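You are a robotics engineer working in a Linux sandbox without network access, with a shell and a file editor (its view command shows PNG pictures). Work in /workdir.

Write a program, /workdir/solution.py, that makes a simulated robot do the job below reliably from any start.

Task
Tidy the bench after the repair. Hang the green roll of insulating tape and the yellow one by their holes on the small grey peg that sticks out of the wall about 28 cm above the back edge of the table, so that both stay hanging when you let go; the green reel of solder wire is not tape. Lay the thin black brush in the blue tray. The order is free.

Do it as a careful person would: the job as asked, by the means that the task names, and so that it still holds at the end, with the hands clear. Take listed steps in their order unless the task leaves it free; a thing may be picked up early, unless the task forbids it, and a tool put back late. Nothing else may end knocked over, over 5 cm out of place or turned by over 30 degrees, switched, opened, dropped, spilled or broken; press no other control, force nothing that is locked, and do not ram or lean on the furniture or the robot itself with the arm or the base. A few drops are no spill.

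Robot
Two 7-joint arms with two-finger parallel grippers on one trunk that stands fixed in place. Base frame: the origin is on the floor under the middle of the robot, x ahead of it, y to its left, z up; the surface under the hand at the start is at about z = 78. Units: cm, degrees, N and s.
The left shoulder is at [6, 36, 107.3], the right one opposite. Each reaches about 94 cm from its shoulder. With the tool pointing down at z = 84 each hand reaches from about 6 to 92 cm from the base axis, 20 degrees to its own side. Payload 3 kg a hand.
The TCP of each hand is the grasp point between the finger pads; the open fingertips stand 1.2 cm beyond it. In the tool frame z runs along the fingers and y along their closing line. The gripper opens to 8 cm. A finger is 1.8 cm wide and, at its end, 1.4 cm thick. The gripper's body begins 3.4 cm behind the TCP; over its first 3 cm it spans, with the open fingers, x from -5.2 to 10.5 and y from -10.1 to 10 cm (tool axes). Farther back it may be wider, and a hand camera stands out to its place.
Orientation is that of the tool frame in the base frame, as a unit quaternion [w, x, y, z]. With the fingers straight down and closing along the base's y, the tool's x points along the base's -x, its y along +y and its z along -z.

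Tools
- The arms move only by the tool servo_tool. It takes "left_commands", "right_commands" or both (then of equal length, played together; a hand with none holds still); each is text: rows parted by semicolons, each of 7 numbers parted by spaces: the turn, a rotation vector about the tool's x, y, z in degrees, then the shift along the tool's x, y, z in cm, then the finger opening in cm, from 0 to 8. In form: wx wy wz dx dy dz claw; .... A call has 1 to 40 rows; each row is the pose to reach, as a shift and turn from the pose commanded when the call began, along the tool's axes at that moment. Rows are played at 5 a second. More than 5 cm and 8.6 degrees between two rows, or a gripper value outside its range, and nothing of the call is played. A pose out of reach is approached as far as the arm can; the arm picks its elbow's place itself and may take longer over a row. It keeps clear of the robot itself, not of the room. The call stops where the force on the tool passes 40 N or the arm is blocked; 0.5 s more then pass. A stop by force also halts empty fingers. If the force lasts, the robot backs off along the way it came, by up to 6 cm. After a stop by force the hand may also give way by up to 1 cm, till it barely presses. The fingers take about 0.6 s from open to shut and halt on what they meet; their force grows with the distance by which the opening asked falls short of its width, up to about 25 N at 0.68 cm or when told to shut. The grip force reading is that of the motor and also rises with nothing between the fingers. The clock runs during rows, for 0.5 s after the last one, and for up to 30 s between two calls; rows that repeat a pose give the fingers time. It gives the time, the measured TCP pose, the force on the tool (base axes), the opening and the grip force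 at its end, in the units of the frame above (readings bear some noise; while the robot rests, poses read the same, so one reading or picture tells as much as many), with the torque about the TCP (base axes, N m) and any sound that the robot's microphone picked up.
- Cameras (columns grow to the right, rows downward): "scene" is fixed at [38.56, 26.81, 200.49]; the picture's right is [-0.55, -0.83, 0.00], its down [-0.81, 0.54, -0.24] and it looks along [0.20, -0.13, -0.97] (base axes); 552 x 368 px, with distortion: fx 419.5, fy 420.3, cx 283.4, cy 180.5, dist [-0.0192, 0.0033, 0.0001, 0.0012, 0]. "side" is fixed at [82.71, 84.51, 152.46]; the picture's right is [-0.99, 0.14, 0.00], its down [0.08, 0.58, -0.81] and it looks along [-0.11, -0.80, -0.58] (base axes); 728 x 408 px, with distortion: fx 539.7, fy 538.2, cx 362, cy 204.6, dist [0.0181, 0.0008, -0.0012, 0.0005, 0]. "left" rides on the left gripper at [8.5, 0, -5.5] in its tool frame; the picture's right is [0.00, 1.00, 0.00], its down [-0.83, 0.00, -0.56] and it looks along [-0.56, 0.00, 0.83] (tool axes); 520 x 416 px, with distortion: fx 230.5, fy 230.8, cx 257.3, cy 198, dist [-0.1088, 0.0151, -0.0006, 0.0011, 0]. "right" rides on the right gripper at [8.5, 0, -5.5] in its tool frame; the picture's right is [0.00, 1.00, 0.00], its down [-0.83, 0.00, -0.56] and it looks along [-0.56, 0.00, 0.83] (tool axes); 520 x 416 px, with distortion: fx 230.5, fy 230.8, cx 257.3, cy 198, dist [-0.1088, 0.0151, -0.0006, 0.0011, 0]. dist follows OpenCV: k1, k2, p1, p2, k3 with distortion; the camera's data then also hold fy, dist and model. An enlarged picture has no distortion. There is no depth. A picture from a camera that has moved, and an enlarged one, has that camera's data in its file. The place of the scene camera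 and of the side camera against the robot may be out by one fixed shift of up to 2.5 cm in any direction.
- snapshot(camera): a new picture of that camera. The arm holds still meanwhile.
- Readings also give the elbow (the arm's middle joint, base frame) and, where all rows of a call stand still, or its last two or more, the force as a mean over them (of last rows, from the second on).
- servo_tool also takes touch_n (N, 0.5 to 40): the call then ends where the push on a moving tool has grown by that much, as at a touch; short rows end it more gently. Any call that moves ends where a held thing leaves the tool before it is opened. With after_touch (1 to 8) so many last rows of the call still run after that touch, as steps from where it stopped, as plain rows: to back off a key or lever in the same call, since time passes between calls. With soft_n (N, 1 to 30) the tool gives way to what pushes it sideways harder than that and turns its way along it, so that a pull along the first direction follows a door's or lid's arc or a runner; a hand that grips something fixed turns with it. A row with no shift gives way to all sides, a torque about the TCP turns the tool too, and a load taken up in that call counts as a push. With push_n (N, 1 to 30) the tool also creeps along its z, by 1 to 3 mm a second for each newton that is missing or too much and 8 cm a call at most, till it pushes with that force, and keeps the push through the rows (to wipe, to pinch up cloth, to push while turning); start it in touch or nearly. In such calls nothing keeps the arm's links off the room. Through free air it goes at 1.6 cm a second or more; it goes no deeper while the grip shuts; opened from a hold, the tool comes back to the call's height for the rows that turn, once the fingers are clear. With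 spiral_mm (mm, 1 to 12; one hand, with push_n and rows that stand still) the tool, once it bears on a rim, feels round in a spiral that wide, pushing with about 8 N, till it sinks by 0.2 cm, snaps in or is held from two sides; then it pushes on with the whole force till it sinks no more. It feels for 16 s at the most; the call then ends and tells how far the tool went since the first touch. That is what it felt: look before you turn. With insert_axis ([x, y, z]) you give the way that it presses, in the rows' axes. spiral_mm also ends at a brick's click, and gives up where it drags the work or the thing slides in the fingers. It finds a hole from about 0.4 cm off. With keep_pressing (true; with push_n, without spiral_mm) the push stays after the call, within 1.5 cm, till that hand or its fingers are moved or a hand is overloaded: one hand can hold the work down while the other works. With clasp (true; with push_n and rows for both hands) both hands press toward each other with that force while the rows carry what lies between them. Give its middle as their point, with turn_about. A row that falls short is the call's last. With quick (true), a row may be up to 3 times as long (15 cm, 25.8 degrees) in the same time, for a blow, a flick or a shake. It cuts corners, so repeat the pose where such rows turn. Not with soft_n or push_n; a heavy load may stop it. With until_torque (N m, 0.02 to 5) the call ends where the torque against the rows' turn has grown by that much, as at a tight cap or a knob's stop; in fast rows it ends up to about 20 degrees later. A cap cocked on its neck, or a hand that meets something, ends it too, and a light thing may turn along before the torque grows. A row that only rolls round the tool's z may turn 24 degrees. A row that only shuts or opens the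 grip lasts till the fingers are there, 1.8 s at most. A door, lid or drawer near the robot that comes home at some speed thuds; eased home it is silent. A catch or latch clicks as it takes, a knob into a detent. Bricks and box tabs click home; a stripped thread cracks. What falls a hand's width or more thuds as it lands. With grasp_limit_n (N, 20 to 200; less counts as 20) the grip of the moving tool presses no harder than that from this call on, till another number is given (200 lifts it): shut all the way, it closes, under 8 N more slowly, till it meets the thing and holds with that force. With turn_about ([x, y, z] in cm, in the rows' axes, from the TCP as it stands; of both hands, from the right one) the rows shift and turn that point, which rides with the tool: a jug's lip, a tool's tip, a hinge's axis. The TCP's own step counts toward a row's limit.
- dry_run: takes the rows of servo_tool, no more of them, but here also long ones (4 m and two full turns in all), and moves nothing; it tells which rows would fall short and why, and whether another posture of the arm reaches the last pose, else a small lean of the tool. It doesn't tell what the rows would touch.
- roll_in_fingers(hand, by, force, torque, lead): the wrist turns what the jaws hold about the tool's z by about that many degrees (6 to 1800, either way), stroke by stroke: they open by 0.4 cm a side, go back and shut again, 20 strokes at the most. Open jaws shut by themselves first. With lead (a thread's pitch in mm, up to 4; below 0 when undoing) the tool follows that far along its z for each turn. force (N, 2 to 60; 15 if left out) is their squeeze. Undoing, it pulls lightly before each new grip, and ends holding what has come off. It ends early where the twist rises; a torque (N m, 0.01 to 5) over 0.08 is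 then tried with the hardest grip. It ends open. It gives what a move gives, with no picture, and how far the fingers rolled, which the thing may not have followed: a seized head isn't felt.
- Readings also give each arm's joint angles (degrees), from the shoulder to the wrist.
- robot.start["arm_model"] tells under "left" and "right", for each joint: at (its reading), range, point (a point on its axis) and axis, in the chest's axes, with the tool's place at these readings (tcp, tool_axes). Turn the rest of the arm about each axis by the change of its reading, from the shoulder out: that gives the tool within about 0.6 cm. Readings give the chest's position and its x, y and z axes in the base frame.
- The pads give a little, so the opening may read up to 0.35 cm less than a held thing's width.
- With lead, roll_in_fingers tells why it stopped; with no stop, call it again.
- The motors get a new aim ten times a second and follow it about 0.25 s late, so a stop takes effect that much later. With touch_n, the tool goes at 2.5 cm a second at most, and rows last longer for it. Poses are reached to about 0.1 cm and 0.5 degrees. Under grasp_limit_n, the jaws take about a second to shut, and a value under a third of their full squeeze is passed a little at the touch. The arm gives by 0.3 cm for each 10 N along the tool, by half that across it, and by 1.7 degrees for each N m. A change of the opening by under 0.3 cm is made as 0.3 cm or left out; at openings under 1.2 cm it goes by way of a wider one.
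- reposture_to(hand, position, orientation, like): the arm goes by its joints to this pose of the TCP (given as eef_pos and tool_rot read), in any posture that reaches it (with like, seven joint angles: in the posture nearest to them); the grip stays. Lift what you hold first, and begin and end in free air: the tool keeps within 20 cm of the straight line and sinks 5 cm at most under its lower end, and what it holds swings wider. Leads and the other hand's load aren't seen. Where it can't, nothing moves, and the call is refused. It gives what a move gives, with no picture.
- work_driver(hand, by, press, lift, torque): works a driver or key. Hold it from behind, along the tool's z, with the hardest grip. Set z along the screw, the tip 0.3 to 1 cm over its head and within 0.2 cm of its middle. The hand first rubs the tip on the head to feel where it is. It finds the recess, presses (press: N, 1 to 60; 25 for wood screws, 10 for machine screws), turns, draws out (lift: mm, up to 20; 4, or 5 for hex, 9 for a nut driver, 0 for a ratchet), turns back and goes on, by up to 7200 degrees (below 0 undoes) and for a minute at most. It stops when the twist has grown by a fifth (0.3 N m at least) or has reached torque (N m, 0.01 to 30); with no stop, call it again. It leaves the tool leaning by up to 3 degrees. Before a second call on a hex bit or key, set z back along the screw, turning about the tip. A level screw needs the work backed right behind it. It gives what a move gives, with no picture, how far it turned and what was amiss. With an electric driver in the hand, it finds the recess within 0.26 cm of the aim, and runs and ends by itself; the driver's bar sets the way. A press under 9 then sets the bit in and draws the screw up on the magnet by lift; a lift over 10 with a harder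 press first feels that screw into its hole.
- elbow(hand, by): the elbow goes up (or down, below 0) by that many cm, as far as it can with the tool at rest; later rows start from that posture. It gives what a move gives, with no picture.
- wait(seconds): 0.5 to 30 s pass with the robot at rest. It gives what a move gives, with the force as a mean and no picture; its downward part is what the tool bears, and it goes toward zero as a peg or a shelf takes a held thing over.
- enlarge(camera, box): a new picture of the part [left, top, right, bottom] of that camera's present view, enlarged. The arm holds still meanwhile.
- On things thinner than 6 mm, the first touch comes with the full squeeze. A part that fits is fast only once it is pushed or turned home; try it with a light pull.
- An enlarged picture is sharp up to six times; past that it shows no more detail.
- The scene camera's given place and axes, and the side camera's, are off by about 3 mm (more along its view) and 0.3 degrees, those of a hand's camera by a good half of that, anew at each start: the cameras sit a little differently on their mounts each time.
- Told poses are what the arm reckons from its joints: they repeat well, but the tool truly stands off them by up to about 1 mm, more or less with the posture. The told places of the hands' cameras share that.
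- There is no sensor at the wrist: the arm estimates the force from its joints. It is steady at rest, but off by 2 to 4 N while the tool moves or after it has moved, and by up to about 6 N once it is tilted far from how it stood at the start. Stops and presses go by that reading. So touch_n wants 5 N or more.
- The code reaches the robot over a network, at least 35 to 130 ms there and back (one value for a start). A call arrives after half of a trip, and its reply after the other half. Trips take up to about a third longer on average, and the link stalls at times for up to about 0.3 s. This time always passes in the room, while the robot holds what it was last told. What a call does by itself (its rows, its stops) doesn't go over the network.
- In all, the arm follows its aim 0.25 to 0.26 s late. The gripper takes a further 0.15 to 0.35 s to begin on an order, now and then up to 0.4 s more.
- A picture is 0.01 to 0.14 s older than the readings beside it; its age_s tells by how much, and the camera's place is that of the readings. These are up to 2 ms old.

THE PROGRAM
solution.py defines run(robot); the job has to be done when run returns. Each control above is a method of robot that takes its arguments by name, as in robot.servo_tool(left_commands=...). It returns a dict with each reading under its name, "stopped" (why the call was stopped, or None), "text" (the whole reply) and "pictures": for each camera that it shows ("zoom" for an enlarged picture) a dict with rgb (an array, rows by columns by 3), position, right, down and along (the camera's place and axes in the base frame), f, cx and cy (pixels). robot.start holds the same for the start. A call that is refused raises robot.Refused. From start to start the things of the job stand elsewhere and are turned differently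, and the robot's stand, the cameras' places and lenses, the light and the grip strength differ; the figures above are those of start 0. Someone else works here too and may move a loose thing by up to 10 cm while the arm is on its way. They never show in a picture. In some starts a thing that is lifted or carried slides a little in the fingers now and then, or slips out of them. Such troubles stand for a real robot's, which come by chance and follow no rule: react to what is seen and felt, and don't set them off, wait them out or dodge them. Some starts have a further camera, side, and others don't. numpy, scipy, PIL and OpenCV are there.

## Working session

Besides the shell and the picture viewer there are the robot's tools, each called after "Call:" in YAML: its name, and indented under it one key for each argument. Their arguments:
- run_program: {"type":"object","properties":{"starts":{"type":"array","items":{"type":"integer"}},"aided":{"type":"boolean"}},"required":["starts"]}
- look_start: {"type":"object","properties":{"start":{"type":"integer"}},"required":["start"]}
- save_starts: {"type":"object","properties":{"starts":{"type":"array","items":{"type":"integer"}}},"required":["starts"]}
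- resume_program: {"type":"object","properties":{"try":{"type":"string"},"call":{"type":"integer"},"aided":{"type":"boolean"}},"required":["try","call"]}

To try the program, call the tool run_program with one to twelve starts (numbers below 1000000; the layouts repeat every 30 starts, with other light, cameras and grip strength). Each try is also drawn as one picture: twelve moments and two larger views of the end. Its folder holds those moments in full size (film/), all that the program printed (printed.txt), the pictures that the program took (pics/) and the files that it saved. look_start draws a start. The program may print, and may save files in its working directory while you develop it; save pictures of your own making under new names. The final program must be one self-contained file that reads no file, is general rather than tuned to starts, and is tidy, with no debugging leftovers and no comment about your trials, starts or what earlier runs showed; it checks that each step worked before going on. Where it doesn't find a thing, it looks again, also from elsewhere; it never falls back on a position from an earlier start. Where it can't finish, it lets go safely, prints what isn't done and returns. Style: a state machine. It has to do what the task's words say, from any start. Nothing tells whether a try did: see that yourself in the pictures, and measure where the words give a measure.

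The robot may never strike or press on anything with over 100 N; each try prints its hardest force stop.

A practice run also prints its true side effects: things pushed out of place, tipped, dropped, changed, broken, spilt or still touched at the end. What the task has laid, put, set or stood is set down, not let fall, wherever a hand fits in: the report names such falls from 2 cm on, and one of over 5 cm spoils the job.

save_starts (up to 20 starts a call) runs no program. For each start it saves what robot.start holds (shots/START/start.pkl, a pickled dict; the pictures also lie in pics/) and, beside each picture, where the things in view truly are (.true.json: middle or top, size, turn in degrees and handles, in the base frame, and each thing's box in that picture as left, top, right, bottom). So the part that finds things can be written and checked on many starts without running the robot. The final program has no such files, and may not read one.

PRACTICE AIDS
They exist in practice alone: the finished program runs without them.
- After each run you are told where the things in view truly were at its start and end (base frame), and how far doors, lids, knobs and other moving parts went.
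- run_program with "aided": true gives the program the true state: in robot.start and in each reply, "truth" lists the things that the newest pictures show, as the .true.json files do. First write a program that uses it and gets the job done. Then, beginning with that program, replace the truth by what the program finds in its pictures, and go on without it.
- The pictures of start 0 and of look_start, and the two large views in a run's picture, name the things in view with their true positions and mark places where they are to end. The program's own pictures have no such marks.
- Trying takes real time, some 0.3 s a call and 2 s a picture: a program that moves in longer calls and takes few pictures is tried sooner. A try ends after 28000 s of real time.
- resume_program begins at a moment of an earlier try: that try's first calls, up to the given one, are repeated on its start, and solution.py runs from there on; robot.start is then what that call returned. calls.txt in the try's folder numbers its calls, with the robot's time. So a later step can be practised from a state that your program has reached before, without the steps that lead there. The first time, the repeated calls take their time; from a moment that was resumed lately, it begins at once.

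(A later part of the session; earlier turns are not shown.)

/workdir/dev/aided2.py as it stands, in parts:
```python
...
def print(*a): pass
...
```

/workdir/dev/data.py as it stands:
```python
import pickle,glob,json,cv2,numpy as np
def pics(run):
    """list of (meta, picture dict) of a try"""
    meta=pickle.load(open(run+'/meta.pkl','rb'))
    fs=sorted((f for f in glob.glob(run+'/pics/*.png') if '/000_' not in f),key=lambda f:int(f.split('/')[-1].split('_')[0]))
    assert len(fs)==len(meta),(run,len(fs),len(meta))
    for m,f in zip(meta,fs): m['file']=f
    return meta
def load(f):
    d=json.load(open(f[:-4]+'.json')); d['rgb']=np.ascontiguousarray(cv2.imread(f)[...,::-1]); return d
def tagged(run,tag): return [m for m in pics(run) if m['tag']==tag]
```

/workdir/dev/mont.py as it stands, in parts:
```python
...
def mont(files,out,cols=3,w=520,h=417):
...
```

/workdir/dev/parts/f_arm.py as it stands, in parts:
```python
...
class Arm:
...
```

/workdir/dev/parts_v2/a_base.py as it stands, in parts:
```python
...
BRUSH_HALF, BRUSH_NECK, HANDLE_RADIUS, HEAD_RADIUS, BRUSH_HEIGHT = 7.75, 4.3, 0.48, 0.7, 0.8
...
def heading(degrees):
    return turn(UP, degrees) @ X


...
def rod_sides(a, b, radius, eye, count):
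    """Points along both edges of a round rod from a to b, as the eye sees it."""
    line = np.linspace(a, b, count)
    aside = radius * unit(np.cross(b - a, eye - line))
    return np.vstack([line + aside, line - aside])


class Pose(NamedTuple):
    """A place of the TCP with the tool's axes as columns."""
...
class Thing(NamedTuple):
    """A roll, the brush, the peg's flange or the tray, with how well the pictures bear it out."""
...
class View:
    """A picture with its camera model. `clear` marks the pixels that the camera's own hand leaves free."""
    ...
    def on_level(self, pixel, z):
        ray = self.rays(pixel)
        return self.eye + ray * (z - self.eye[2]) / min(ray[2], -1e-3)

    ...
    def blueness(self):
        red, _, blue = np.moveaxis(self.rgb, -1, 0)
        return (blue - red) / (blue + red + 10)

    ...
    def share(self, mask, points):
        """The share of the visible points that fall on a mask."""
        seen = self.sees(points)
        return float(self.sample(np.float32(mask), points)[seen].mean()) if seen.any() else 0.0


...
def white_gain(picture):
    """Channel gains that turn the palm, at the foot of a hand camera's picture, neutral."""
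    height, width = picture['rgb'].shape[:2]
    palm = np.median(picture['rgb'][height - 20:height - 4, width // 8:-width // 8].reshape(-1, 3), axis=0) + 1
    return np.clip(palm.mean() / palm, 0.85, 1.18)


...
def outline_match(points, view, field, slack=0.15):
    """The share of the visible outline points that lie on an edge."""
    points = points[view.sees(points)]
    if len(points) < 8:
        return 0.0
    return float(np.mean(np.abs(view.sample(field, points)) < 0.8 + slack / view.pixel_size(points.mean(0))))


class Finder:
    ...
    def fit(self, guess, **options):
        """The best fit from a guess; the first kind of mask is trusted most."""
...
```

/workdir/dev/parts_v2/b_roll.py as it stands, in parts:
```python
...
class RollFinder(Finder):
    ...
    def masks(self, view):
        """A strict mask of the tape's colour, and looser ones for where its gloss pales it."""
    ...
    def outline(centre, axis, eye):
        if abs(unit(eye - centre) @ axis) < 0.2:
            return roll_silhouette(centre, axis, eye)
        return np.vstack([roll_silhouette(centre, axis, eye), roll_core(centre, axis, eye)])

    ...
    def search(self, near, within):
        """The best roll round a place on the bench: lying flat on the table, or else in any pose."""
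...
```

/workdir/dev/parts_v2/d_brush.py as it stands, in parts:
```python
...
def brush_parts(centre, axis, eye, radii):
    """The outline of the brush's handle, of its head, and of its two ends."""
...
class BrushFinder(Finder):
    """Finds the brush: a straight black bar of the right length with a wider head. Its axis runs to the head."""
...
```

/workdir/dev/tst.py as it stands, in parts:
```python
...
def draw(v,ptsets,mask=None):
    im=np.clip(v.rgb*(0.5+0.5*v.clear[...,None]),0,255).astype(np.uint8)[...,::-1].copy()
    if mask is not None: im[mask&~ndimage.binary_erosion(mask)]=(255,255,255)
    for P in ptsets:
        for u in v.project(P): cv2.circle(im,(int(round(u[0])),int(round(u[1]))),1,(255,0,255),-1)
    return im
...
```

```bash
cd /workdir; head -c 29000 dev/parts/g_job.py
```

```text
# ---------------------------------------------------------------- the state machine

class State(Enum):
    NEXT_TASK = auto()
    FIND_PEG = auto()
    FIND_ROLL = auto()
    GRIP_ROLL = auto()
    CARRY_ROLL = auto()
    HANG_ROLL = auto()
    CHECK_ROLL = auto()
    FIND_TRAY = auto()
    FIND_BRUSH = auto()
    GRIP_BRUSH = auto()
    FREE_BRUSH = auto()
    LAY_BRUSH = auto()
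    CHECK_BRUSH = auto()
    RECOVER = auto()
    PUT_DOWN = auto()
    GIVE_UP = auto()
    FINISH = auto()
    DONE = auto()


@dataclass
class Task:
    """One thing to put away, and what is known about it so far."""
    name: str
    arm: Arm
    colour: str = None         # of a roll; None for the brush
    thing: Thing = None        # where it was last seen or lost
    points: np.ndarray = None  # the surfaces round it
    grip: Plan = None
    held: Thing = None         # how it sits in the tool frame, while the hand has it
    failed: tuple = ()         # the last poses at which gripping it or setting it down went wrong
    laid: bool = False
    done: bool = False
    tries: int = 0
    trouble: str = 'not tried'


class Job:
    """Each state is a method that returns the next state. A setback in any of them leads to RECOVER."""

    MAX_TRIES = 20
    WALL_LOOKOUTS = (38, 22, 6, 54, -10)
    ROLL_LOOKOUTS = ((72, 22), (72, 0), (72, 44), (48, 22), (90, 22), (48, 48), (48, -4), (28, 22))
    TRAY_LOOKOUTS = ((34, -30), (34, -4), (34, -56), (56, -30), (56, -4))
    BRUSH_LOOKOUTS = ((33, 0), (33, -26), (33, 20), (52, 0), (52, -26), (33, -50))
    PEG_VIEWPOINTS = ((20, 0, 12, 35, -45), (15, -1, 4, 58, -90), (21, -4, 0, 48, -60))  # see at_peg

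    def __init__(self, robot):
        self.robot = robot
        self.left, self.right = Arm(robot, 'left'), Arm(robot, 'right')
        self.tasks = [Task('the green roll', self.left, 'green'), Task('the yellow roll', self.left, 'yellow'),
                      Task('the brush', self.right)]
        self.task = None
        self.attempt = None   # the pose that the present state has chosen
        self.peg = self.tray = None
        self.tray_bare = self.tray_taken = self.tray_points = None
        self.clearing = None  # where a roll has lain flat, and the surfaces round that place

    def run(self):
        state = State.NEXT_TASK
        while state is not State.DONE:
            self.attempt = None
            try:
                state = getattr(self, state.name.lower())()
            except (Setback, self.robot.Refused) as setback:
                state = self.after_setback(state, setback)
            except (ValueError, cv2.error):
                state = self.after_setback(state, Setback('the pictures gave too little to work with'))

    def after_setback(self, state, setback):
        if state is State.FINISH:
            return State.DONE
        task = self.task
        task.tries, task.trouble = task.tries + getattr(setback, 'COST', 1), str(setback)
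        if self.attempt:
            task.failed = task.failed[-3:] + (self.attempt,)
        print(f'Setback with {task.name}: {setback}.')
        if state is State.GIVE_UP:
            return State.FINISH
        stuck = state in (State.RECOVER, State.PUT_DOWN) and task.tries > self.MAX_TRIES
        return State.GIVE_UP if stuck else State.RECOVER

    # ---- shared steps

    def next_task(self):
        task = next((task for task in self.tasks if not task.done and task.tries < self.MAX_TRIES), None)
        if task is None:
            return State.FINISH
        self.task = task
        idle = self.right if task.arm is self.left else self.left
        if idle.pose.off(idle.parked) > 2:
            idle.park()
        if task.colour:
            return State.FIND_ROLL if self.peg else State.FIND_PEG
        return State.FIND_TRAY

    def views_to_search(self, last_seen, lookouts):
        """Views with the place that each is of: where the thing was last, the lookouts, then the fixed cameras."""
        arm, places = self.task.arm, [at_height(lookout, TABLE_Z) for lookout in lookouts]
        for place in ([last_seen.centre] if last_seen else []) + places:
            yield arm.look_from(arm.vantage(place)), place
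        for camera in ('scene', 'side'):
            if camera in self.robot.start.get('pictures', {}):
                arm.park()
                yield View(self.robot.snapshot(camera=camera)['pictures'][camera], camera), places[0]

    def choose(self, plans, points, way_in, most=18):
        """The plan that keeps the hand clearest, among those that the arm can follow and that cost at most `most`."""
        task, arm = self.task, self.task.arm
        obstacles, shut = obstacles_in(points), 2 * ROLL_RADIUS if task.colour else 0.0
        rated = []
        for plan in plans:
            strain = arm.strain(plan.pose)
            if plan.cost + strain < np.inf:
                near = obstacles[np.linalg.norm((obstacles - plan.pose.at)[:, :2], axis=1) < 18]
                again = sum(max(4 - plan.pose.off(pose), 0) for pose in task.failed)
                cost = plan.cost + strain + again + crowding(plan.pose, (plan.opening, shut), near)
                rated.append(plan._replace(cost=cost))
        beyond_reach = []
        for plan in sorted(rated, key=lambda plan: plan.cost):
            if plan.cost > most or len(beyond_reach) > 25:
                break
            if all(plan.pose.off(pose) > 0.8 for pose in beyond_reach):
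                if arm.reaches(*way_in(plan.pose), plan.pose):
                    self.attempt = plan.pose
                    return plan
                beyond_reach.append(plan.pose)
        raise Setback('there is no room within reach for the hand')

    @staticmethod
    def way_down(pose):
        """Where the hand turns, clear of what stands at the back of the bench, and where it starts its way in."""
        hover = pose.backed(9)
        return Pose(np.array([min(hover.at[0], 76), hover.at[1], hover.at[2] + 6]), pose.axes), hover

    def see(self, guess, **options):
        """The task's thing in a new picture, fitted from a guess."""
        views = [self.task.arm.look()]
        finder = RollFinder(views, self.task.colour) if self.task.colour else BrushFinder(views)
        return finder.fit(guess, **options)

    def see_unmoved(self, leeway):
        """The thing as it lies now, which must be about where it was last seen."""
        last = self.task.thing
        seen = self.see(last, hold_z=2, hold_axis=1e4)
        shift = (seen.centre - last.centre) * [1, 1, 0]
        if not self.task.colour:  # the brush's ends may be out of sight, so a shift along it counts for less
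            shift -= 0.75 * (shift @ last.axis) * last.axis
        if seen.score < 0.2 * last.score or np.linalg.norm(shift) > leeway:
            raise Setback('it is not seen to lie where it did')
        return seen._replace(centre=last.centre + shift)

    def take(self, widths):
        """Closes the fingers on the thing, after seeing from above and from close by that it is still there."""
        task, arm = self.task, self.task.arm
        arm.opening = task.grip.opening
        turning, hover = self.way_down(task.grip.pose)
        arm.go(turning)
        arm.advance(hover)
        seen = self.see_unmoved(1.2)
        pose = Pose(task.grip.pose.at + seen.centre - task.thing.centre, hover.axes)
        task.thing = seen
        short = arm.feel(pose)
        seen = self.see_unmoved(0.7)
        if short > 0.5:
            raise Setback('the hand met something on its way down')
        task.grip, task.held, task.laid = task.grip._replace(pose=arm.pose), seen.in_tool(arm.pose), False
        arm.jaws(0)
        if not widths[0] < arm.width < widths[1]:
            self.let_go(task.grip.opening)
            raise Setback('the fingers did not close on it as they should')

    def note_hold(self, **options):
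        """Sees how the thing sits in the fingers; tells whether the picture showed it well."""
        task, pose = self.task, self.task.arm.pose
        seen = self.see(task.held.in_base(pose), **options)
        if seen.score > 0.45:
            task.held = seen.in_tool(pose)
        return seen.score > 0.45

    def let_go(self, opening):
        task, arm = self.task, self.task.arm
        task.thing = task.held.in_base(arm.pose)
        arm.jaws(opening)
        if arm.width < opening - 0.5:
            arm.jaws(opening)
        task.held = None

    def recover(self):
        """Gets the hand out into free air; what it still holds is then put down."""
        task, arm = self.task, self.task.arm
        if task.held:
            arm.jaws(0)
            if arm.width < (1.3 if task.colour else 0.35):
                self.let_go(2.0)
        arm.retreat()
        if task.held:
            return State.PUT_DOWN
        if arm.pose.at[2] < TABLE_Z + 16:
            arm.move(Pose(at_height(arm.pose.at, TABLE_Z + 16), arm.pose.axes))
        if task.colour and self.peg and (not task.thing or np.linalg.norm(task.thing.centre - self.peg.centre) < 10):
            return State.CHECK_ROLL
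        if task.tries % 3 == 0:
            arm.park()
        return State.NEXT_TASK

    def put_down(self):
        """Sets the held thing down on the table: the brush where it lay, a roll flat on a bare spot."""
        task, arm = self.task, self.task.arm
        plan = task.grip
        if task.colour:
            near, points = self.clearing
            plan = self.choose(roll_rests(task.held, points, near), points, self.way_down)
        height = max(arm.pose.at[2], plan.pose.at[2] + 10)
        arm.go(Pose(at_height(arm.pose.at, height), arm.pose.axes), self.way_down(plan.pose)[0])
        arm.advance(plan.pose.backed(6))
        if arm.feel(plan.pose) > 1.8:
            raise Setback('the hand met something as it put it down')
        self.let_go(plan.opening)
        arm.retreat()
        return State.NEXT_TASK

    def give_up(self):
        """Lowers what the hand still holds until it rests on something, and lets go there."""
        task, arm = self.task, self.task.arm
        if task.held:
            arm.feel(Pose(at_height(arm.pose.at, TABLE_Z + 1.5), arm.pose.axes), touch=8)
            self.let_go(task.grip.opening)
        arm.retreat()
        return State.NEXT_TASK

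    def finish(self):
        for task in self.tasks:
            if not task.done:
                print(f'Not done: {task.name} is not put away ({task.trouble}).')
        for arm in (self.left, self.right):
            arm.retreat()
            arm.park()
        return State.DONE

    # ---- the rolls

    @staticmethod
    def at_peg(peg, out, aside, up, pitch, roll):
        """A pose placed from the peg's flange and facing the wall."""
        yaw = np.degrees(np.arctan2(-peg.axis[1], -peg.axis[0]))
        return Pose(peg_point(peg, out, up) + aside * heading(yaw + 90), orient(yaw, pitch, roll))

    def way_to_peg(self, peg):
        """The hand turns on its side as it rises, so that its camera keeps to the right of the peg."""
        return self.at_peg(peg, 26.5, -4, -3, 25, -45), self.at_peg(peg, 18.5, -2, 3, 50, -90)

    def peg_views(self, peg):
        """Enlarged views of the peg, each from another side."""
        for viewpoint in self.PEG_VIEWPOINTS:
            view = self.left.look_from(self.at_peg(peg, *viewpoint))
            yield enlarged(self.robot, view, peg_point(peg, 4, 0), 7)

    def find_peg(self):
        arm, views = self.left, []
        for y in self.WALL_LOOKOUTS:
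            views.append(arm.look_from(Pose(np.array([70.0, y, PEG_Z + 14]), orient(0, 26))))
            guesses = [guess for guess in peg_guesses(views)[:3] if views[-1].sees(guess.centre[None])[0]]
            fits = (fit_peg([enlarged(self.robot, views[-1], peg_point(guess, 3, 0), 7)], guess) for guess in guesses)
            rough = next((Thing(fit.centre, -X) for fit in fits if fit.score > 0.6), None)
            if rough:
                peg = fit_peg(list(self.peg_views(rough)), rough)
                arm.move(self.way_to_peg(rough)[0])
                if peg.score > 0.6:
                    self.peg = peg
                    return State.FIND_ROLL
        raise NotFound('the peg is not in sight')

    def find_roll(self):
        task, arm = self.task, self.task.arm
        for view, place in self.views_to_search(task.thing, self.ROLL_LOOKOUTS):
            rough = RollFinder([view], task.colour).search(place, 45)
            if rough.score < 0.3:
                continue
            views = arm.look_round(rough.centre)
            roll = RollFinder(views, task.colour).search(rough.centre, 12)
            if roll.score < 0.7 or roll.axis[2] < 0.7:
                roll = RollFinder([views[0], *arm.look_aslant(rough.centre, 14)], task.colour).search(rough.centre, 12)
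            if roll.score < 0.55:
                continue
            task.thing, task.points = roll, apart_from_roll(survey(views, roll.centre), roll)
            lies_well = roll.axis[2] > 0.98 and roll.centre[2] < TABLE_Z + 1.4 and roll.centre[0] < 80
            if lies_well or not self.clearing:
                self.clearing = roll.centre, vacated(task.points, roll.centre)
            return State.GRIP_ROLL
        task.thing = None
        raise NotFound('it is not in sight on the bench')

    def grip_roll(self):
        task = self.task
        task.grip = self.choose(roll_grips(task.thing, task.points), task.points, self.way_down)
        self.take(widths=(5.4, 6.7))
        task.arm.retreat(1)
        self.check_roll_hold(1.3)
        task.arm.retreat()
        return State.CARRY_ROLL

    def check_roll_hold(self, depth):
        """The roll must sit square in the fingers, with its middle no further than `depth` beyond the TCP."""
        task = self.task
        if not self.note_hold() or task.arm.width < 5.4:
            raise Setback('it is not seen to be in the fingers as it was gripped')
        centre, axis = task.held.centre, task.held.axis
        if abs(axis[2]) < np.cos(np.radians(24)) or abs(centre[0]) > 1.2 or centre[2] > depth:
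            raise Setback('it sits askew or too far out in the fingers to be hung')

    def threading(self, out, up):
        """The pose that has the held roll's middle this far out from the peg's flange, and this far up."""
        pose = self.at_peg(self.peg, out, 0, up, 70, -90)
        centre = self.task.held.centre
        return Pose(pose.at - pose.axes @ [centre[0], 0, max(centre[2], 0.6)], pose.axes)

    def carry_roll(self):
        arm = self.task.arm
        first, second = self.way_to_peg(self.peg)
        arm.go(first)
        arm.advance(second, self.threading(PEG_TIP[0] + 3.0, PEG_TIP[1] + 1.0))
        self.check_roll_hold(2.3)
        return State.HANG_ROLL

    def hang_roll(self):
        """Passes the hole over the hook, and lets go once the roll is seen to be round the rod."""
        task, arm = self.task, self.task.arm
        arm.advance(self.threading(PEG_TIP[0] + 2.0, PEG_TIP[1] + 0.7))
        if arm.feel(self.threading(PEG_BEND[0], PEG_BEND[1] + 0.1), touch=8, step=0.7) < 0.5:
            arm.feel(self.threading(PEG_BEND[0] - 1.8, -0.25), touch=8, step=0.7)
        self.note_hold()
        if not is_near_rod(self.peg, task.held.in_base(arm.pose), 0.3, HOLE_RADIUS, PEG_BEND[0] - 0.7):
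            raise Setback('it did not go onto the peg')
        self.let_go(8.0)
        arm.retreat()
        return State.CHECK_ROLL

    def check_roll(self):
        """Looks at the peg: the roll must hang from it, and the tape of one hung earlier must show behind."""
        task = self.task
        earlier = [other for other in self.tasks if other.colour and other.done]
        for view in self.peg_views(self.peg):
            task.done = task.done or hangs_on(self.peg, view, task.colour)
            earlier = [other for other in earlier if not shows_on(self.peg, view, other.colour)]
            if task.done and not earlier:
                break
        task.arm.move(self.way_to_peg(self.peg)[0])
        for fallen in earlier + ([] if task.done else [task]):
            fallen.done, fallen.thing = False, Thing(at_height(peg_point(self.peg, 10, 0), TABLE_Z), UP)
        if not task.done:
            raise Setback('it is not seen hanging on the peg')
        return State.NEXT_TASK

    # ---- the brush

    def find_tray(self):
        arm = self.task.arm
        for view, place in self.views_to_search(self.tray, self.TRAY_LOOKOUTS):
            rough = search_tray(view, place, 22)
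            if rough.score < 0.45:
                continue
            views = arm.look_round(rough.centre, back=3)
            tray = search_tray(views[0], rough.centre, 10)
            if tray.score > 0.55:
                self.tray, self.tray_points = tray, survey(views, tray.centre)
                self.tray_bare, self.tray_taken = tray_floor(views[0], tray)
                return State.FIND_BRUSH
        raise NotFound('the tray is not in sight')

    def likeliest_brush(self, view, place, within):
        """Judges the dark bars of a view by enlarged pictures of them."""
        fits = []
        for bar in BrushFinder([view]).bars(place, within):
            fits.append(BrushFinder([enlarged(self.robot, view, bar.centre, 11)]).fit_bar(bar))
            if fits[-1].score > 0.8:
                break
        return best_of(fits)

    def find_brush(self):
        task, arm = self.task, self.task.arm
        for view, place in self.views_to_search(task.thing, self.BRUSH_LOOKOUTS):
            rough = self.likeliest_brush(view, place, 30)
            if rough.score < 0.35:
                continue
            views = arm.look_round(rough.centre)
            brush = BrushFinder(views).search(rough.centre, 10)
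            if brush.score < 0.85:
                closer = [enlarged(self.robot, view, rough.centre, 12) for view in arm.look_aslant(rough.centre, 8)]
                brush = best_of([brush, BrushFinder(closer).search(rough.centre, 6)])
            expected = task.thing and np.linalg.norm(brush.centre - task.thing.centre) < 13
            if brush.score < (0.5 if expected else 0.72):
                continue
            task.thing = brush
            task.points, self.tray_points, self.tray_taken = (
                apart_from_brush(points, brush)
                for points in (survey(views, brush.centre), self.tray_points, self.tray_taken))
            task.points = np.vstack([task.points, tray_walls(self.tray)])
            task.done = task.laid and lies_in(self.tray, brush)
            return State.NEXT_TASK if task.done else State.GRIP_BRUSH
        task.thing = None
        raise NotFound('it is not in sight')

    def grip_brush(self):
        """Takes the brush. Where no hand fits in, it is drawn out first, or left if it lies in the tray already."""
        task = self.task
        try:
            task.grip = self.choose(brush_grips(task.thing), task.points, self.way_down, most=6)
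        except Setback:
            return State.CHECK_BRUSH if lies_in(self.tray, task.thing) else State.FREE_BRUSH
        self.take(widths=(0.35, 1.5))
        return State.LAY_BRUSH

    def free_brush(self):
        """Draws the brush away from what crowds it, under a light press of the shut fingers."""
        task, arm = self.task, self.task.arm
        side = open_side(task.thing, task.points)
        plan = self.choose(brush_touches(task.thing, side), task.points, self.way_down, most=6)
        arm.opening = plan.opening
        arm.advance(*self.way_down(plan.pose))
        if arm.feel(plan.pose.raised(1.3)) > 0.5:
            raise Setback('the hand met something on its way down')
        arm.move(plan.pose, step=0.1, touch_n=6)
        pressed = arm.pose.raised(-0.15)
        drawn = Pose(pressed.at + 4 * side, pressed.axes)
        arm.move(pressed, drawn, drawn.raised(2), step=0.4)
        arm.retreat()
        task.tries += 1
        return State.NEXT_TASK

    def lay_brush(self):
        """Carries the brush low over the bench, and lets go when it rests on the tray's floor."""
        task, arm = self.task, self.task.arm
        start = arm.pose
        arm.trail.clear()
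        arm.go(Pose(at_height(start.at, max(start.at[2] + 3, TABLE_Z + 6.5)), start.axes), step=1.5)
        self.note_hold(hold_z=3, hold_axis=30)
        plan = self.choose(brush_rests(task.held, self.tray, self.tray_taken), self.tray_points,
                           lambda pose: [pose.raised(5)])
        height = carrying_height(task.held, start.at, plan.pose.at, np.vstack([task.points, self.tray_points]))
        arm.go(Pose(at_height(start.at, max(height, arm.pose.at[2])), start.axes),
               Pose(at_height(plan.pose.at, height), plan.pose.axes))
        if not floor_unchanged(arm.look(), arm.pose, self.tray_bare, self.tray_taken):
            raise Setback('the tray is no longer where it was seen')
        if arm.feel(plan.pose, touch=8, step=0.23) > 1.8:
            raise Setback('the hand met something on its way into the tray')
        self.let_go(plan.opening)
        task.laid = True
        arm.retreat()
        return State.CHECK_BRUSH

    def check_brush(self):
        task, arm = self.task, self.task.arm
        view = arm.look_from(arm.vantage(self.tray.centre, back=3))
        tray = search_tray(view, self.tray.centre, 10)
        finder = BrushFinder([enlarged(self.robot, view, task.thing.centre, 11)])
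        brush = finder.fit(task.thing, hold_z=1e3, hold_axis=1e5)
        task.done = tray.score > 0.55 and brush.score > 0.6 and lies_in(tray, brush)
        if not task.done:
            raise Setback('it is not seen lying in the tray')
        return State.NEXT_TASK


def run(robot):
    Job(robot).run()
```

View /workdir/runs/023_start27/film.png

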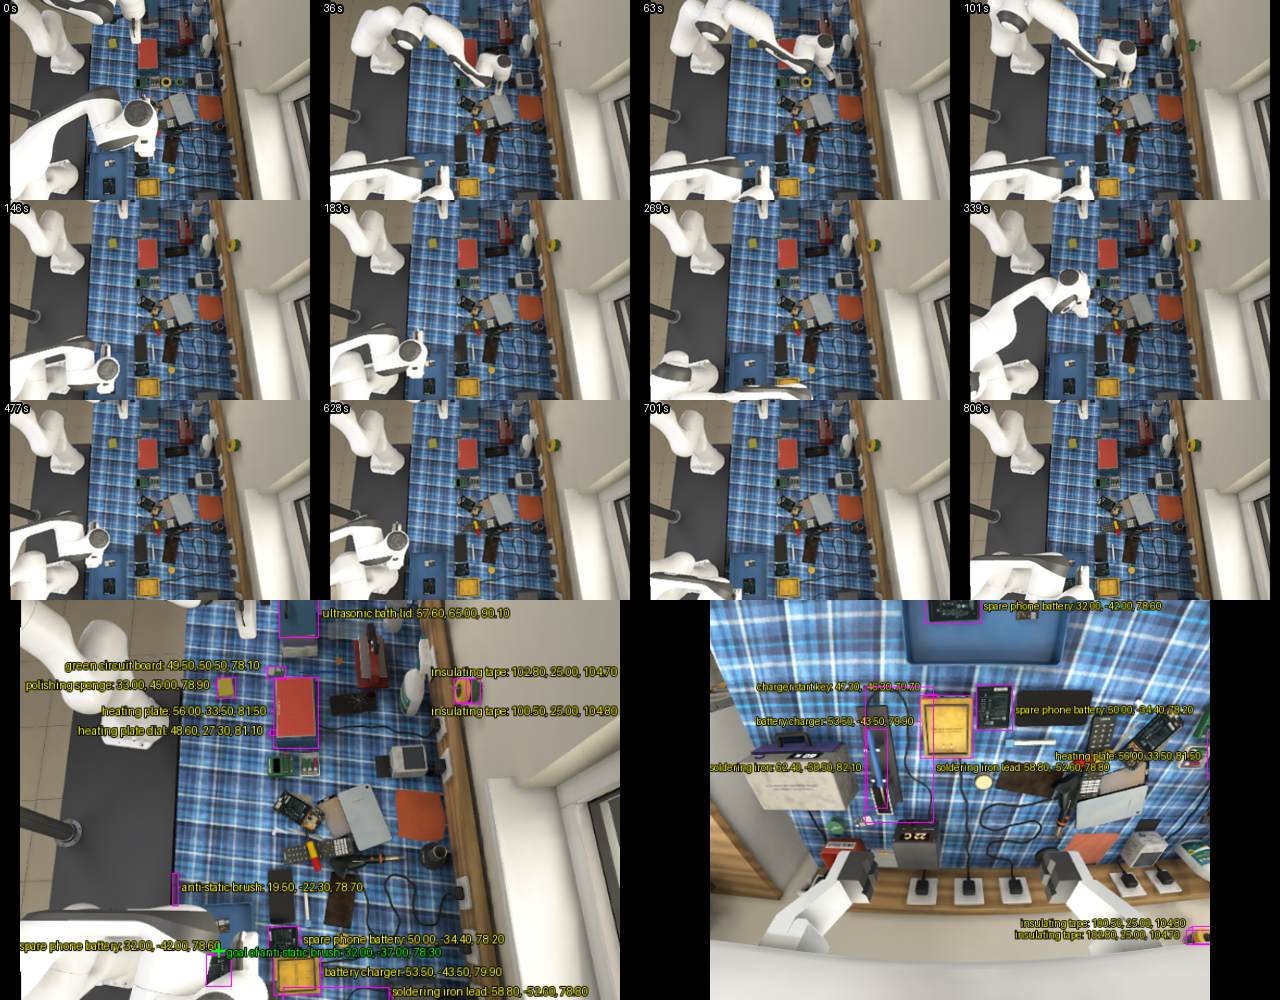

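```bash
cd /workdir; cat dev/tst.py; cat > dev/t27.py <<'E'
import json, numpy as np, cv2, glob
P=np.array([19.5,-22.3,78.7])
out=[]
for f in sorted(glob.glob('runs/023_start27/pics/*_right.json'))[:45]:
    m=json.load(open(f))
    if not out: print(m)
    out.append(f)
    l=np.array([m['right'],m['down'],m['along']])@(P-np.array(m['position']))
    print(f[-14:], np.round(m['position'],1), np.round(l[:2]/l[2]*m['f']+[m['cx'],m['cy']]))
E
python dev/t27.py
```

```text
import sys,glob,time,json,pickle; sys.path.insert(0,'/workdir/dev')
from data import *; from mont import mont
for f in sorted(glob.glob('/workdir/dev/parts/*.py')): exec(compile(open(f).read(),f,'exec'))
np.set_printoptions(precision=2,suppress=True,linewidth=220)
RUNS=[f'/workdir/runs/006_start{s}' for s in [4]+list(range(9,20))]
_g={}
def q2R(q): return Rotation.from_quat([*q[1:],q[0]]).as_matrix()
def V(m):
    cam=m['camera']; run=m['file'].split('/pics/')[0]
    if cam not in ('left','right'): return View(load(m['file']),cam)
    if (run,cam) not in _g: _g[run,cam]=white_gain(load(sorted(glob.glob(f'{run}/pics/*_{cam}.png'))[0]))
    return View(load(m['file']),cam,_g[run,cam],HP(m),m[cam+'_width'])
def HP(m): return Pose(np.array(m[m['camera']+'_eef_pos']),q2R(m[m['camera']+'_tool_rot']))
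def TR(m,name): return [t for t in m['truth'] or [] if t['name']==name]
def draw(v,ptsets,mask=None):
    im=np.clip(v.rgb*(0.5+0.5*v.clear[...,None]),0,255).astype(np.uint8)[...,::-1].copy()
    if mask is not None: im[mask&~ndimage.binary_erosion(mask)]=(255,255,255)
    for P in ptsets:
        for u in v.project(P): cv2.circle(im,(int(round(u[0])),int(round(u[1]))),1,(255,0,255),-1)
    return im
def showcloud(C,c,v,half=20,res=.08):
    g=at_height(c,78)+square(half,res); im=v.sample(v.rgb,g).clip(0,255).astype(np.uint8)[...,::-1].copy(); o=(im*.35).astype(np.uint8)
    cm=cv2.applyColorMap(np.arange(256,dtype=np.uint8)[None],cv2.COLORMAP_TURBO)[0]
    for p in C[np.argsort(C[:,2])]:
        i,j=((p[:2]-g[0,0,:2])/res).round().astype(int); cv2.rectangle(o,(j-1,i-1),(j+1,i+1),cm[int(np.clip(np.sqrt(max(p[2]-77.9,0)/10)*255,0,255))].tolist(),-1)
    return [im,o]
{'position': [48.69, -18.54, 129.08], 'right': [0.0014, 1.0, 0.0006], 'down': [0.8269, -0.0014, 0.5625], 'along': [0.5625, -0.0003, -0.8269], 'f': 230.5, 'cx': 257.3, 'cy': 198.0, 'fy': 230.8, 'dist': [-0.1088, 0.0151, -0.0006, 0.0011, 0], 'model': 'radial', 'age_s': 0.021}
000_right.json [ 48.7 -18.5 129.1] [ 222. -281.]
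140_right.json [ 27.  -29.9 109.9] [328.  20.]
142_right.json [ 25.4 -37.  110. ] [374.  80.]
144_right.json [ 29.4 -41.9 110. ] [425.  42.]
146_right.json [ 32.8 -36.7 109.9] [387.   5.]
149_right.json [ 29.3 -31.9 109.9] [339.  41.]
151_right.json [ 29.3 -37.  110. ] [381.  42.]
153_right.json [ 26.2   0.2 110. ] [58. 34.]
160_right.json [ 16.  -22.2 109.9] [256. 180.]
162_right.json [ 20.2 -27.2 110. ] [294. 150.]
164_right.json [ 23.6 -22.  109.9] [256. 124.]
166_right.json [ 20.  -17.3 110. ] [219. 151.]
169_right.json [ 20.1 -22.1 110. ] [255. 151.]
172_right.json [ 20.1 -14.  109.9] [197. 151.]
175_right.json [ 20.  -22.2 109.9] [256. 151.]
178_right.json [ 20.  -30.2 110. ] [316. 151.]
181_right.json [ 26.1 -25.8 110. ] [290.  31.]
188_right.json [ 16.  -22.2 110. ] [255. 180.]
190_right.json [ 20.1 -26.9 110. ] [292. 151.]
192_right.json [ 23.6 -21.9 109.9] [256. 123.]
194_right.json [ 20.2 -17.  110. ] [217. 151.]
196_right.json [ 20.1 -22.  109.9] [254. 150.]
199_right.json [ 20.1 -13.9 110. ] [194. 150.]
202_right.json [ 20.  -22.1 109.9] [255. 151.]
205_right.json [ 20.1 -30.  110. ] [315. 151.]
209_right.json [ 26.1  20.  109.8] [-116.   31.]
215_right.json [ 45.1   0.  109.9] [ -30. -257.]
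221_right.json [ 58.4  -3.2 110. ] [ -85. -667.]
223_right.json [ 62.4  -8.2 110. ] [ -45. -893.]
225_right.json [ 65.2  -3.6 110. ] [ -172. -1086.]
227_right.json [ 62.4   1.8 110. ] [-226. -842.]
230_right.json [ 62.3  -3.1 110. ] [-140. -859.]
232_right.json [ 59.4   2.6 110.2] [-217. -727.]
236_right.json [ 55.2  -2.9 110. ] [ -973. -2807.]
239_right.json [ 63.1 -10.8 110. ] [  20. -886.]
242_right.json [ 45.1 -26.  109.9] [ 304. -264.]
249_right.json [ 26.  -49.9 110.1] [501.  32.]
255_right.json [ 50.6 -60.8 109.8] [ 810. -391.]
257_right.json [ 54.5 -65.7 110.1] [ 939. -508.]
259_right.json [ 58.  -60.8 109.8] [ 966. -683.]
261_right.json [ 54.5 -55.6 110. ] [ 791. -516.]
263_right.json [ 54.5 -60.8 110. ] [ 865. -508.]
266_right.json [ 54.5 -52.7 109.9] [ 763. -545.]
269_right.json [ 46.6 -60.6 110. ] [1227. -827.]
272_right.json [ 54.4 -68.8 110. ] [1013. -531.]
```

```bash
cd /workdir; cat dev/mont.py; python - <<'E'
import sys; sys.path.insert(0,'dev')
from mont import mont
import cv2
fs=['169_right','173_zoom','176_zoom','179_zoom','154_zoom','182_zoom']
mont([cv2.imread(f'runs/023_start27/pics/{f}.png') for f in fs],'/workdir/view/m.png',3,520,416)
E
```

```text
import sys,cv2,numpy as np,os
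def mont(files,out,cols=3,w=520,h=417):
    ims=[]
    for f in files:
        im=cv2.imread(f) if isinstance(f,str) else f
        k=min(w/im.shape[1],h/im.shape[0]); im=cv2.resize(im,None,fx=k,fy=k,interpolation=cv2.INTER_AREA if k<1 else cv2.INTER_CUBIC) if abs(k-1)>0.01 else im
        c=np.zeros((h,w,3),np.uint8); im=im[:h,:w]; c[:im.shape[0],:im.shape[1]]=im
        if isinstance(f,str):
            p=f.split('/'); cv2.putText(c,(p[1] if len(p)>2 else '')+' '+p[-1][:-4],(3,14),0,.45,(255,0,255),1)
        ims.append(c)
    while len(ims)%cols: ims.append(ims[0]*0)
    cv2.imwrite(out,np.vstack([np.hstack(ims[i:i+cols]) for i in range(0,len(ims),cols)]))
if __name__=='__main__':
    cols=int(sys.argv[1]); w=int(sys.argv[2]); mont(sys.argv[3:],'/workdir/view/m.png',cols,w,int(w*.802))
```

View /workdir/view/m.png

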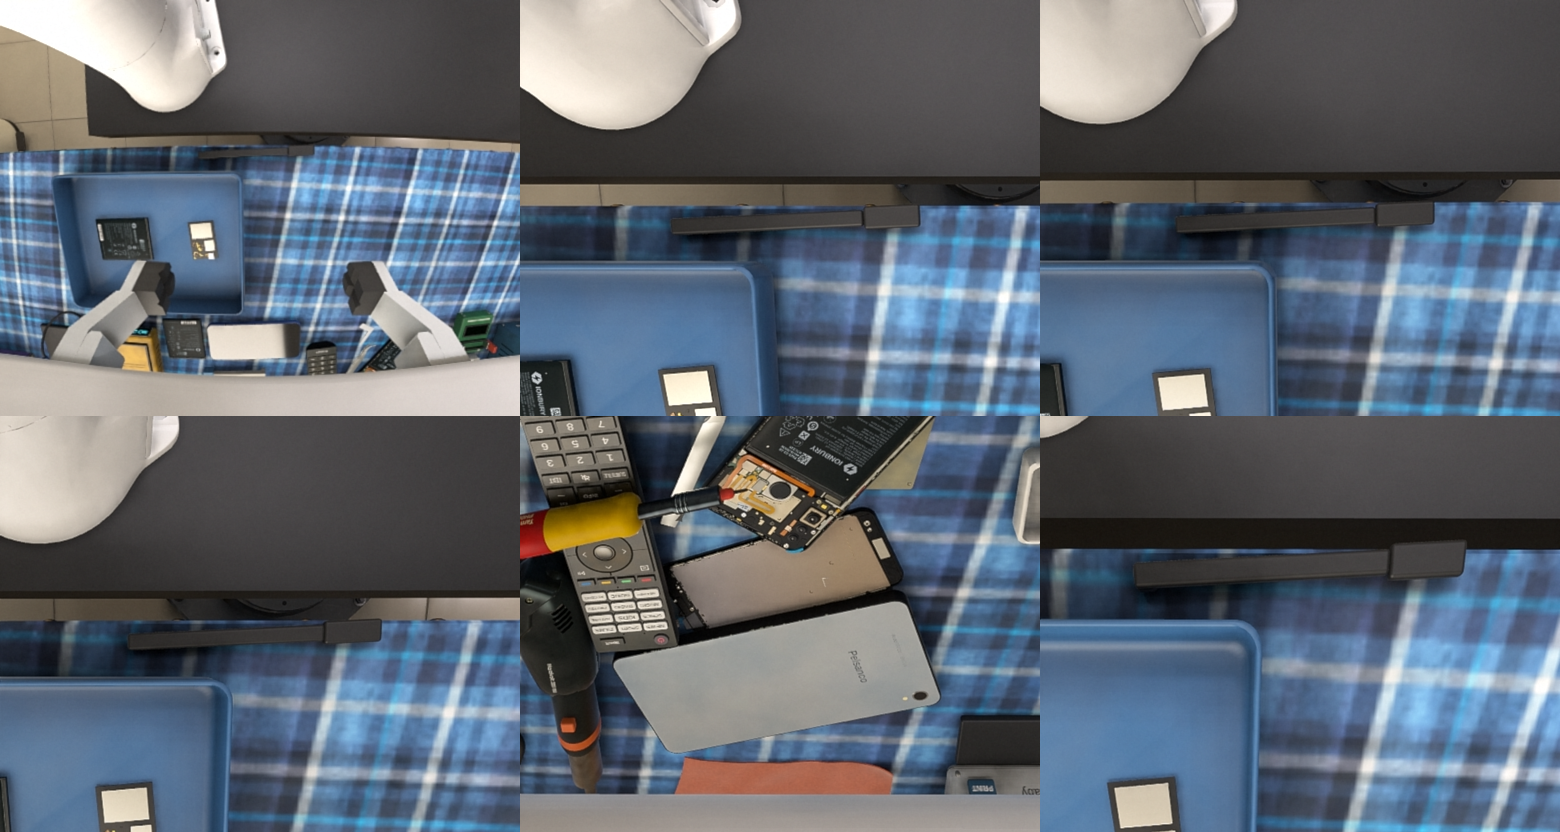

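```bash
cd /workdir; cat dev/data.py; cat > dev/t27.py <<'E'
exec(open('/workdir/dev/tst.py').read())
R='/workdir/runs/023_start27/pics/'
g=white_gain(load(R+'140_right.png'))
def W(n):
    p=load(R+n+'.png')
    # hand pose from camera pose
    cam=np.array([p['right'],p['down'],p['along']],float)
    if 'zoom' in n:
        k=int(n[:3])
        while not glob.glob(R+f'{k:03d}_right.png'): k-=1
        q=load(R+f'{k:03d}_right.png'); cam=np.array([q['right'],q['down'],q['along']],float)
    T=np.array([[0,1,0],[-.8269,0,-.5625],[-.5625,0,.8269]])
    axes=cam.T@T
    return View(p,'right',g,Pose(np.array(p['position'])-axes@Arm.CAMERA,axes),8)
if __name__=='__main__':
    true=Thing(np.array([19.5,-22.3,78.8]),heading(93))
    for names in (['169_right','166_right','164_right','162_right','160_right'],['173_zoom','176_zoom','179_zoom'],['182_zoom'],['155_zoom'],['157_zoom'],['158_zoom']):
        vs=[W(n) for n in names]
        F=BrushFinder(vs)
        print(names,F.search(true.centre,10), F.fit(true,hold_z=1e3,hold_axis=1e5))
    v=W('176_zoom'); F=BrushFinder([v]); b=F.fit(true,hold_z=1e3,hold_axis=1e5)
    ims=[draw(v,[F.outline(b.centre,b.axis,v.eye)],m) for m in F.masks(v)]
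    v=W('182_zoom'); F=BrushFinder([v]); b=F.fit(true,hold_z=1e3,hold_axis=1e5)
    ims+=[draw(v,[F.outline(b.centre,b.axis,v.eye)],m) for m in F.masks(v)[:2]]
    mont(ims,'/workdir/view/m.png',3,520,416)
E
python dev/t27.py
```

```text
import pickle,glob,json,cv2,numpy as np
def pics(run):
    """list of (meta, picture dict) of a try"""
    meta=pickle.load(open(run+'/meta.pkl','rb'))
    fs=sorted((f for f in glob.glob(run+'/pics/*.png') if '/000_' not in f),key=lambda f:int(f.split('/')[-1].split('_')[0]))
    assert len(fs)==len(meta),(run,len(fs),len(meta))
    for m,f in zip(meta,fs): m['file']=f
    return meta
def load(f):
    d=json.load(open(f[:-4]+'.json')); d['rgb']=np.ascontiguousarray(cv2.imread(f)[...,::-1]); return d
def tagged(run,tag): return [m for m in pics(run) if m['tag']==tag]
['169_right', '166_right', '164_right', '162_right', '160_right'] Thing(centre=array([ 19.61, -22.16,  78.8 ]), axis=array([-0.05,  1.  , -0.  ]), score=np.float64(0.6042172245799005)) Thing(centre=array([ 19.61, -22.16,  78.8 ]), axis=array([-0.05,  1.  , -0.  ]), score=np.float64(0.6042172245799005))
['173_zoom', '176_zoom', '179_zoom'] Thing(centre=array([ 19.67, -22.12,  78.8 ]), axis=array([-0.05,  1.  , -0.  ]), score=np.float64(0.5543192525885416)) Thing(centre=array([ 19.67, -22.12,  78.8 ]), axis=array([-0.05,  1.  , -0.  ]), score=np.float64(0.5547270526197403))
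['182_zoom'] Thing(centre=array([ 19.65, -22.06,  78.8 ]), axis=array([-0.04,  1.  ,  0.  ]), score=np.float64(0.48025279302026147)) Thing(centre=array([ 19.65, -22.06,  78.8 ]), axis=array([-0.04,  1.  ,  0.  ]), score=np.float64(0.48025279302026147))
['155_zoom'] Thing(centre=array([0., 0., 0.]), axis=array([0., 0., 1.]), score=0.0) Thing(centre=array([ 19.5, -22.3,  78.8]), axis=array([-0.05,  1.  ,  0.  ]), score=np.float64(0.0))
['157_zoom'] Thing(centre=array([0., 0., 0.]), axis=array([0., 0., 1.]), score=0.0) Thing(centre=array([ 19.5, -22.3,  78.8]), axis=array([-0.05,  1.  ,  0.  ]), score=np.float64(0.0))
['158_zoom'] Thing(centre=array([ 19.66, -22.21,  78.8 ]), axis=array([-0.04,  1.  , -0.  ]), score=np.float64(0.46267370892631265)) Thing(centre=array([ 19.66, -22.21,  78.8 ]), axis=array([-0.04,  1.  , -0.  ]), score=np.float64(0.46267370892631265))
```

View /workdir/view/m.png

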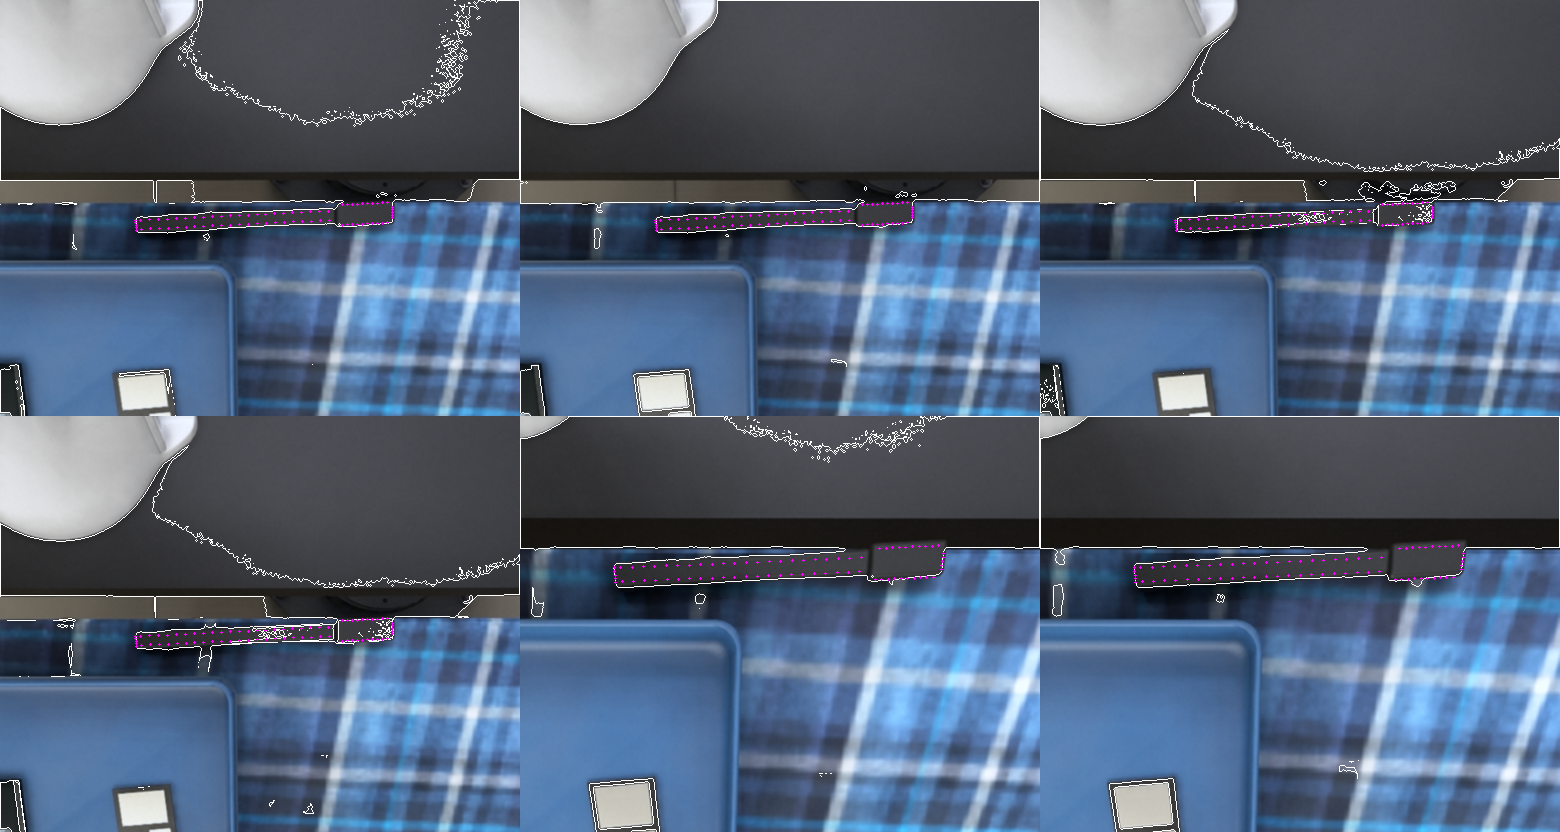

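```bash
cd /workdir; ls shots; cat > dev/t27b.py <<'E'
__name__='x'
exec(open('/workdir/dev/t27.py').read())
true=Thing(np.array([19.5,-22.3,78.8]),heading(93))
for n in ['169_right','164_right','160_right','173_zoom','176_zoom','182_zoom']:
    view=W(n); F=BrushFinder([view]); brush=F.fit(true,hold_z=1e3,hold_axis=1e5); field=F.field_sets[0][0][1]
    spine = brush.centre + np.linspace(0.4 - BRUSH_HALF, BRUSH_HALF - 0.4, 40)[:, None] * brush.axis
    parts=[outline_match(part, view, field, slack) for part, slack in zip(brush_parts(brush.centre, brush.axis, view.eye, F.FLAT), (0.1, 0.1, 0.5))]
    flanks = np.split(rod_sides(spine[0], spine[-1], 1.3, view.eye, 20), 2)
    print(n,round(brush.score,2),np.round(parts,2),[round(view.share((view.blueness() > 0.1) & (field > 0), flank),2) for flank in flanks],view.share(field<0,spine))
v=W('176_zoom'); print('edge',v.on_level([100,203],78),v.on_level([450,203],78))
E
python dev/t27b.py; python - <<'E'
import json,glob
for d in sorted(glob.glob('/workdir/shots/*'),key=lambda s:int(s.split('/')[-1])):
    seen=None
    for f in glob.glob(d+'/pics/*.true.json'):
        t=json.load(open(f))
        t=t if isinstance(t,list) else t.get('things',t)
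        for x in t:
            if 'brush' in x['name']: seen=x
    print(d.split('/')[-1], {k:v for k,v in (seen or {}).items() if k not in('box','name')})
E
```

```text
0
1
10
11
12
13
14
15
16
17
18
19
2
3
4
5
6
7
8
9
169_right 0.54 [1.  0.5 1. ] [1.0, 0.06] 1.0
164_right 0.49 [1.  0.5 1. ] [1.0, 0.0] 1.0
160_right 0.96 [1.  0.9 1. ] [1.0, 0.44] 1.0
173_zoom 0.54 [1.   0.55 1.  ] [1.0, 0.04] 1.0
176_zoom 0.52 [1.   0.55 1.  ] [1.0, 0.02] 1.0
182_zoom 0.48 [0.95 0.35 1.  ] [1.0, 0.0] 1.0
edge [ 18.73 -32.19  78.  ] [ 18.77 -10.66  78.  ]
0 {'centre': [36.5, 3.8, 78.7], 'size': [15.5, 1.4, 1.4], 'yaw': -157.0, 'tilt': 0, 'foot_top_z': [78.0, 79.4]}
1 {'centre': [32.0, 12.9, 78.7], 'size': [15.5, 1.4, 1.4], 'yaw': -30.0, 'tilt': 0, 'foot_top_z': [78.0, 79.4]}
2 {'centre': [30.3, -11.9, 78.7], 'size': [15.5, 1.4, 1.4], 'yaw': -13.0, 'tilt': 0, 'foot_top_z': [78.0, 79.4]}
3 {'centre': [29.7, -8.5, 78.7], 'size': [15.5, 1.4, 1.4], 'yaw': 19.0, 'tilt': 0, 'foot_top_z': [78.0, 79.4]}
4 {'centre': [21.1, 12.3, 78.7], 'size': [15.5, 1.4, 1.4], 'yaw': 83.0, 'tilt': 0, 'foot_top_z': [78.0, 79.4]}
5 {'centre': [28.7, -1.6, 78.7], 'size': [15.5, 1.4, 1.4], 'yaw': -100.0, 'tilt': 0, 'foot_top_z': [78.0, 79.4]}
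6 {'centre': [35.7, 12.8, 78.7], 'size': [15.5, 1.4, 1.4], 'yaw': 115.0, 'tilt': 0, 'foot_top_z': [78.0, 79.4]}
7 {'centre': [26.4, 12.1, 78.7], 'size': [15.5, 1.4, 1.4], 'yaw': -178.0, 'tilt': 0, 'foot_top_z': [78.0, 79.4]}
8 {'centre': [28.6, 0.9, 78.7], 'size': [15.5, 1.4, 1.4], 'yaw': 140.0, 'tilt': 0, 'foot_top_z': [78.0, 79.4]}
9 {'centre': [32.8, 7.1, 78.7], 'size': [15.5, 1.4, 1.4], 'yaw': -23.0, 'tilt': 0, 'foot_top_z': [78.0, 79.4]}
10 {'centre': [30.3, -2.9, 78.7], 'size': [15.5, 1.4, 1.4], 'yaw': -41.0, 'tilt': 0, 'foot_top_z': [78.0, 79.4]}
11 {'centre': [36.2, -1.9, 78.7], 'size': [15.5, 1.4, 1.4], 'yaw': 107.0, 'tilt': 0, 'foot_top_z': [78.0, 79.4]}
12 {'centre': [24.2, 3.2, 78.7], 'size': [15.5, 1.4, 1.4], 'yaw': 117.0, 'tilt': 0, 'foot_top_z': [78.0, 79.4]}
13 {'centre': [28.1, -6.2, 78.7], 'size': [15.5, 1.4, 1.4], 'yaw': -68.0, 'tilt': 0, 'foot_top_z': [78.0, 79.4]}
14 {'centre': [34.7, 13.8, 78.7], 'size': [15.5, 1.4, 1.4], 'yaw': 85.0, 'tilt': 0, 'foot_top_z': [78.0, 79.4]}
15 {'centre': [33.0, -11.6, 78.7], 'size': [15.5, 1.4, 1.4], 'yaw': 31.0, 'tilt': 0, 'foot_top_z': [78.0, 79.4]}
16 {'centre': [35.2, 0.8, 78.7], 'size': [15.5, 1.4, 1.4], 'yaw': -133.0, 'tilt': 0, 'foot_top_z': [78.0, 79.4]}
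17 {'centre': [34.2, -3.8, 78.7], 'size': [15.5, 1.4, 1.4], 'yaw': -55.0, 'tilt': 0, 'foot_top_z': [78.0, 79.4]}
18 {'centre': [33.6, 1.0, 78.7], 'size': [15.5, 1.4, 1.4], 'yaw': 117.0, 'tilt': 0, 'foot_top_z': [78.0, 79.4]}
19 {'centre': [38.8, 6.6, 78.7], 'size': [15.5, 1.4, 1.4], 'yaw': -154.0, 'tilt': 0, 'foot_top_z': [78.0, 79.4]}
```

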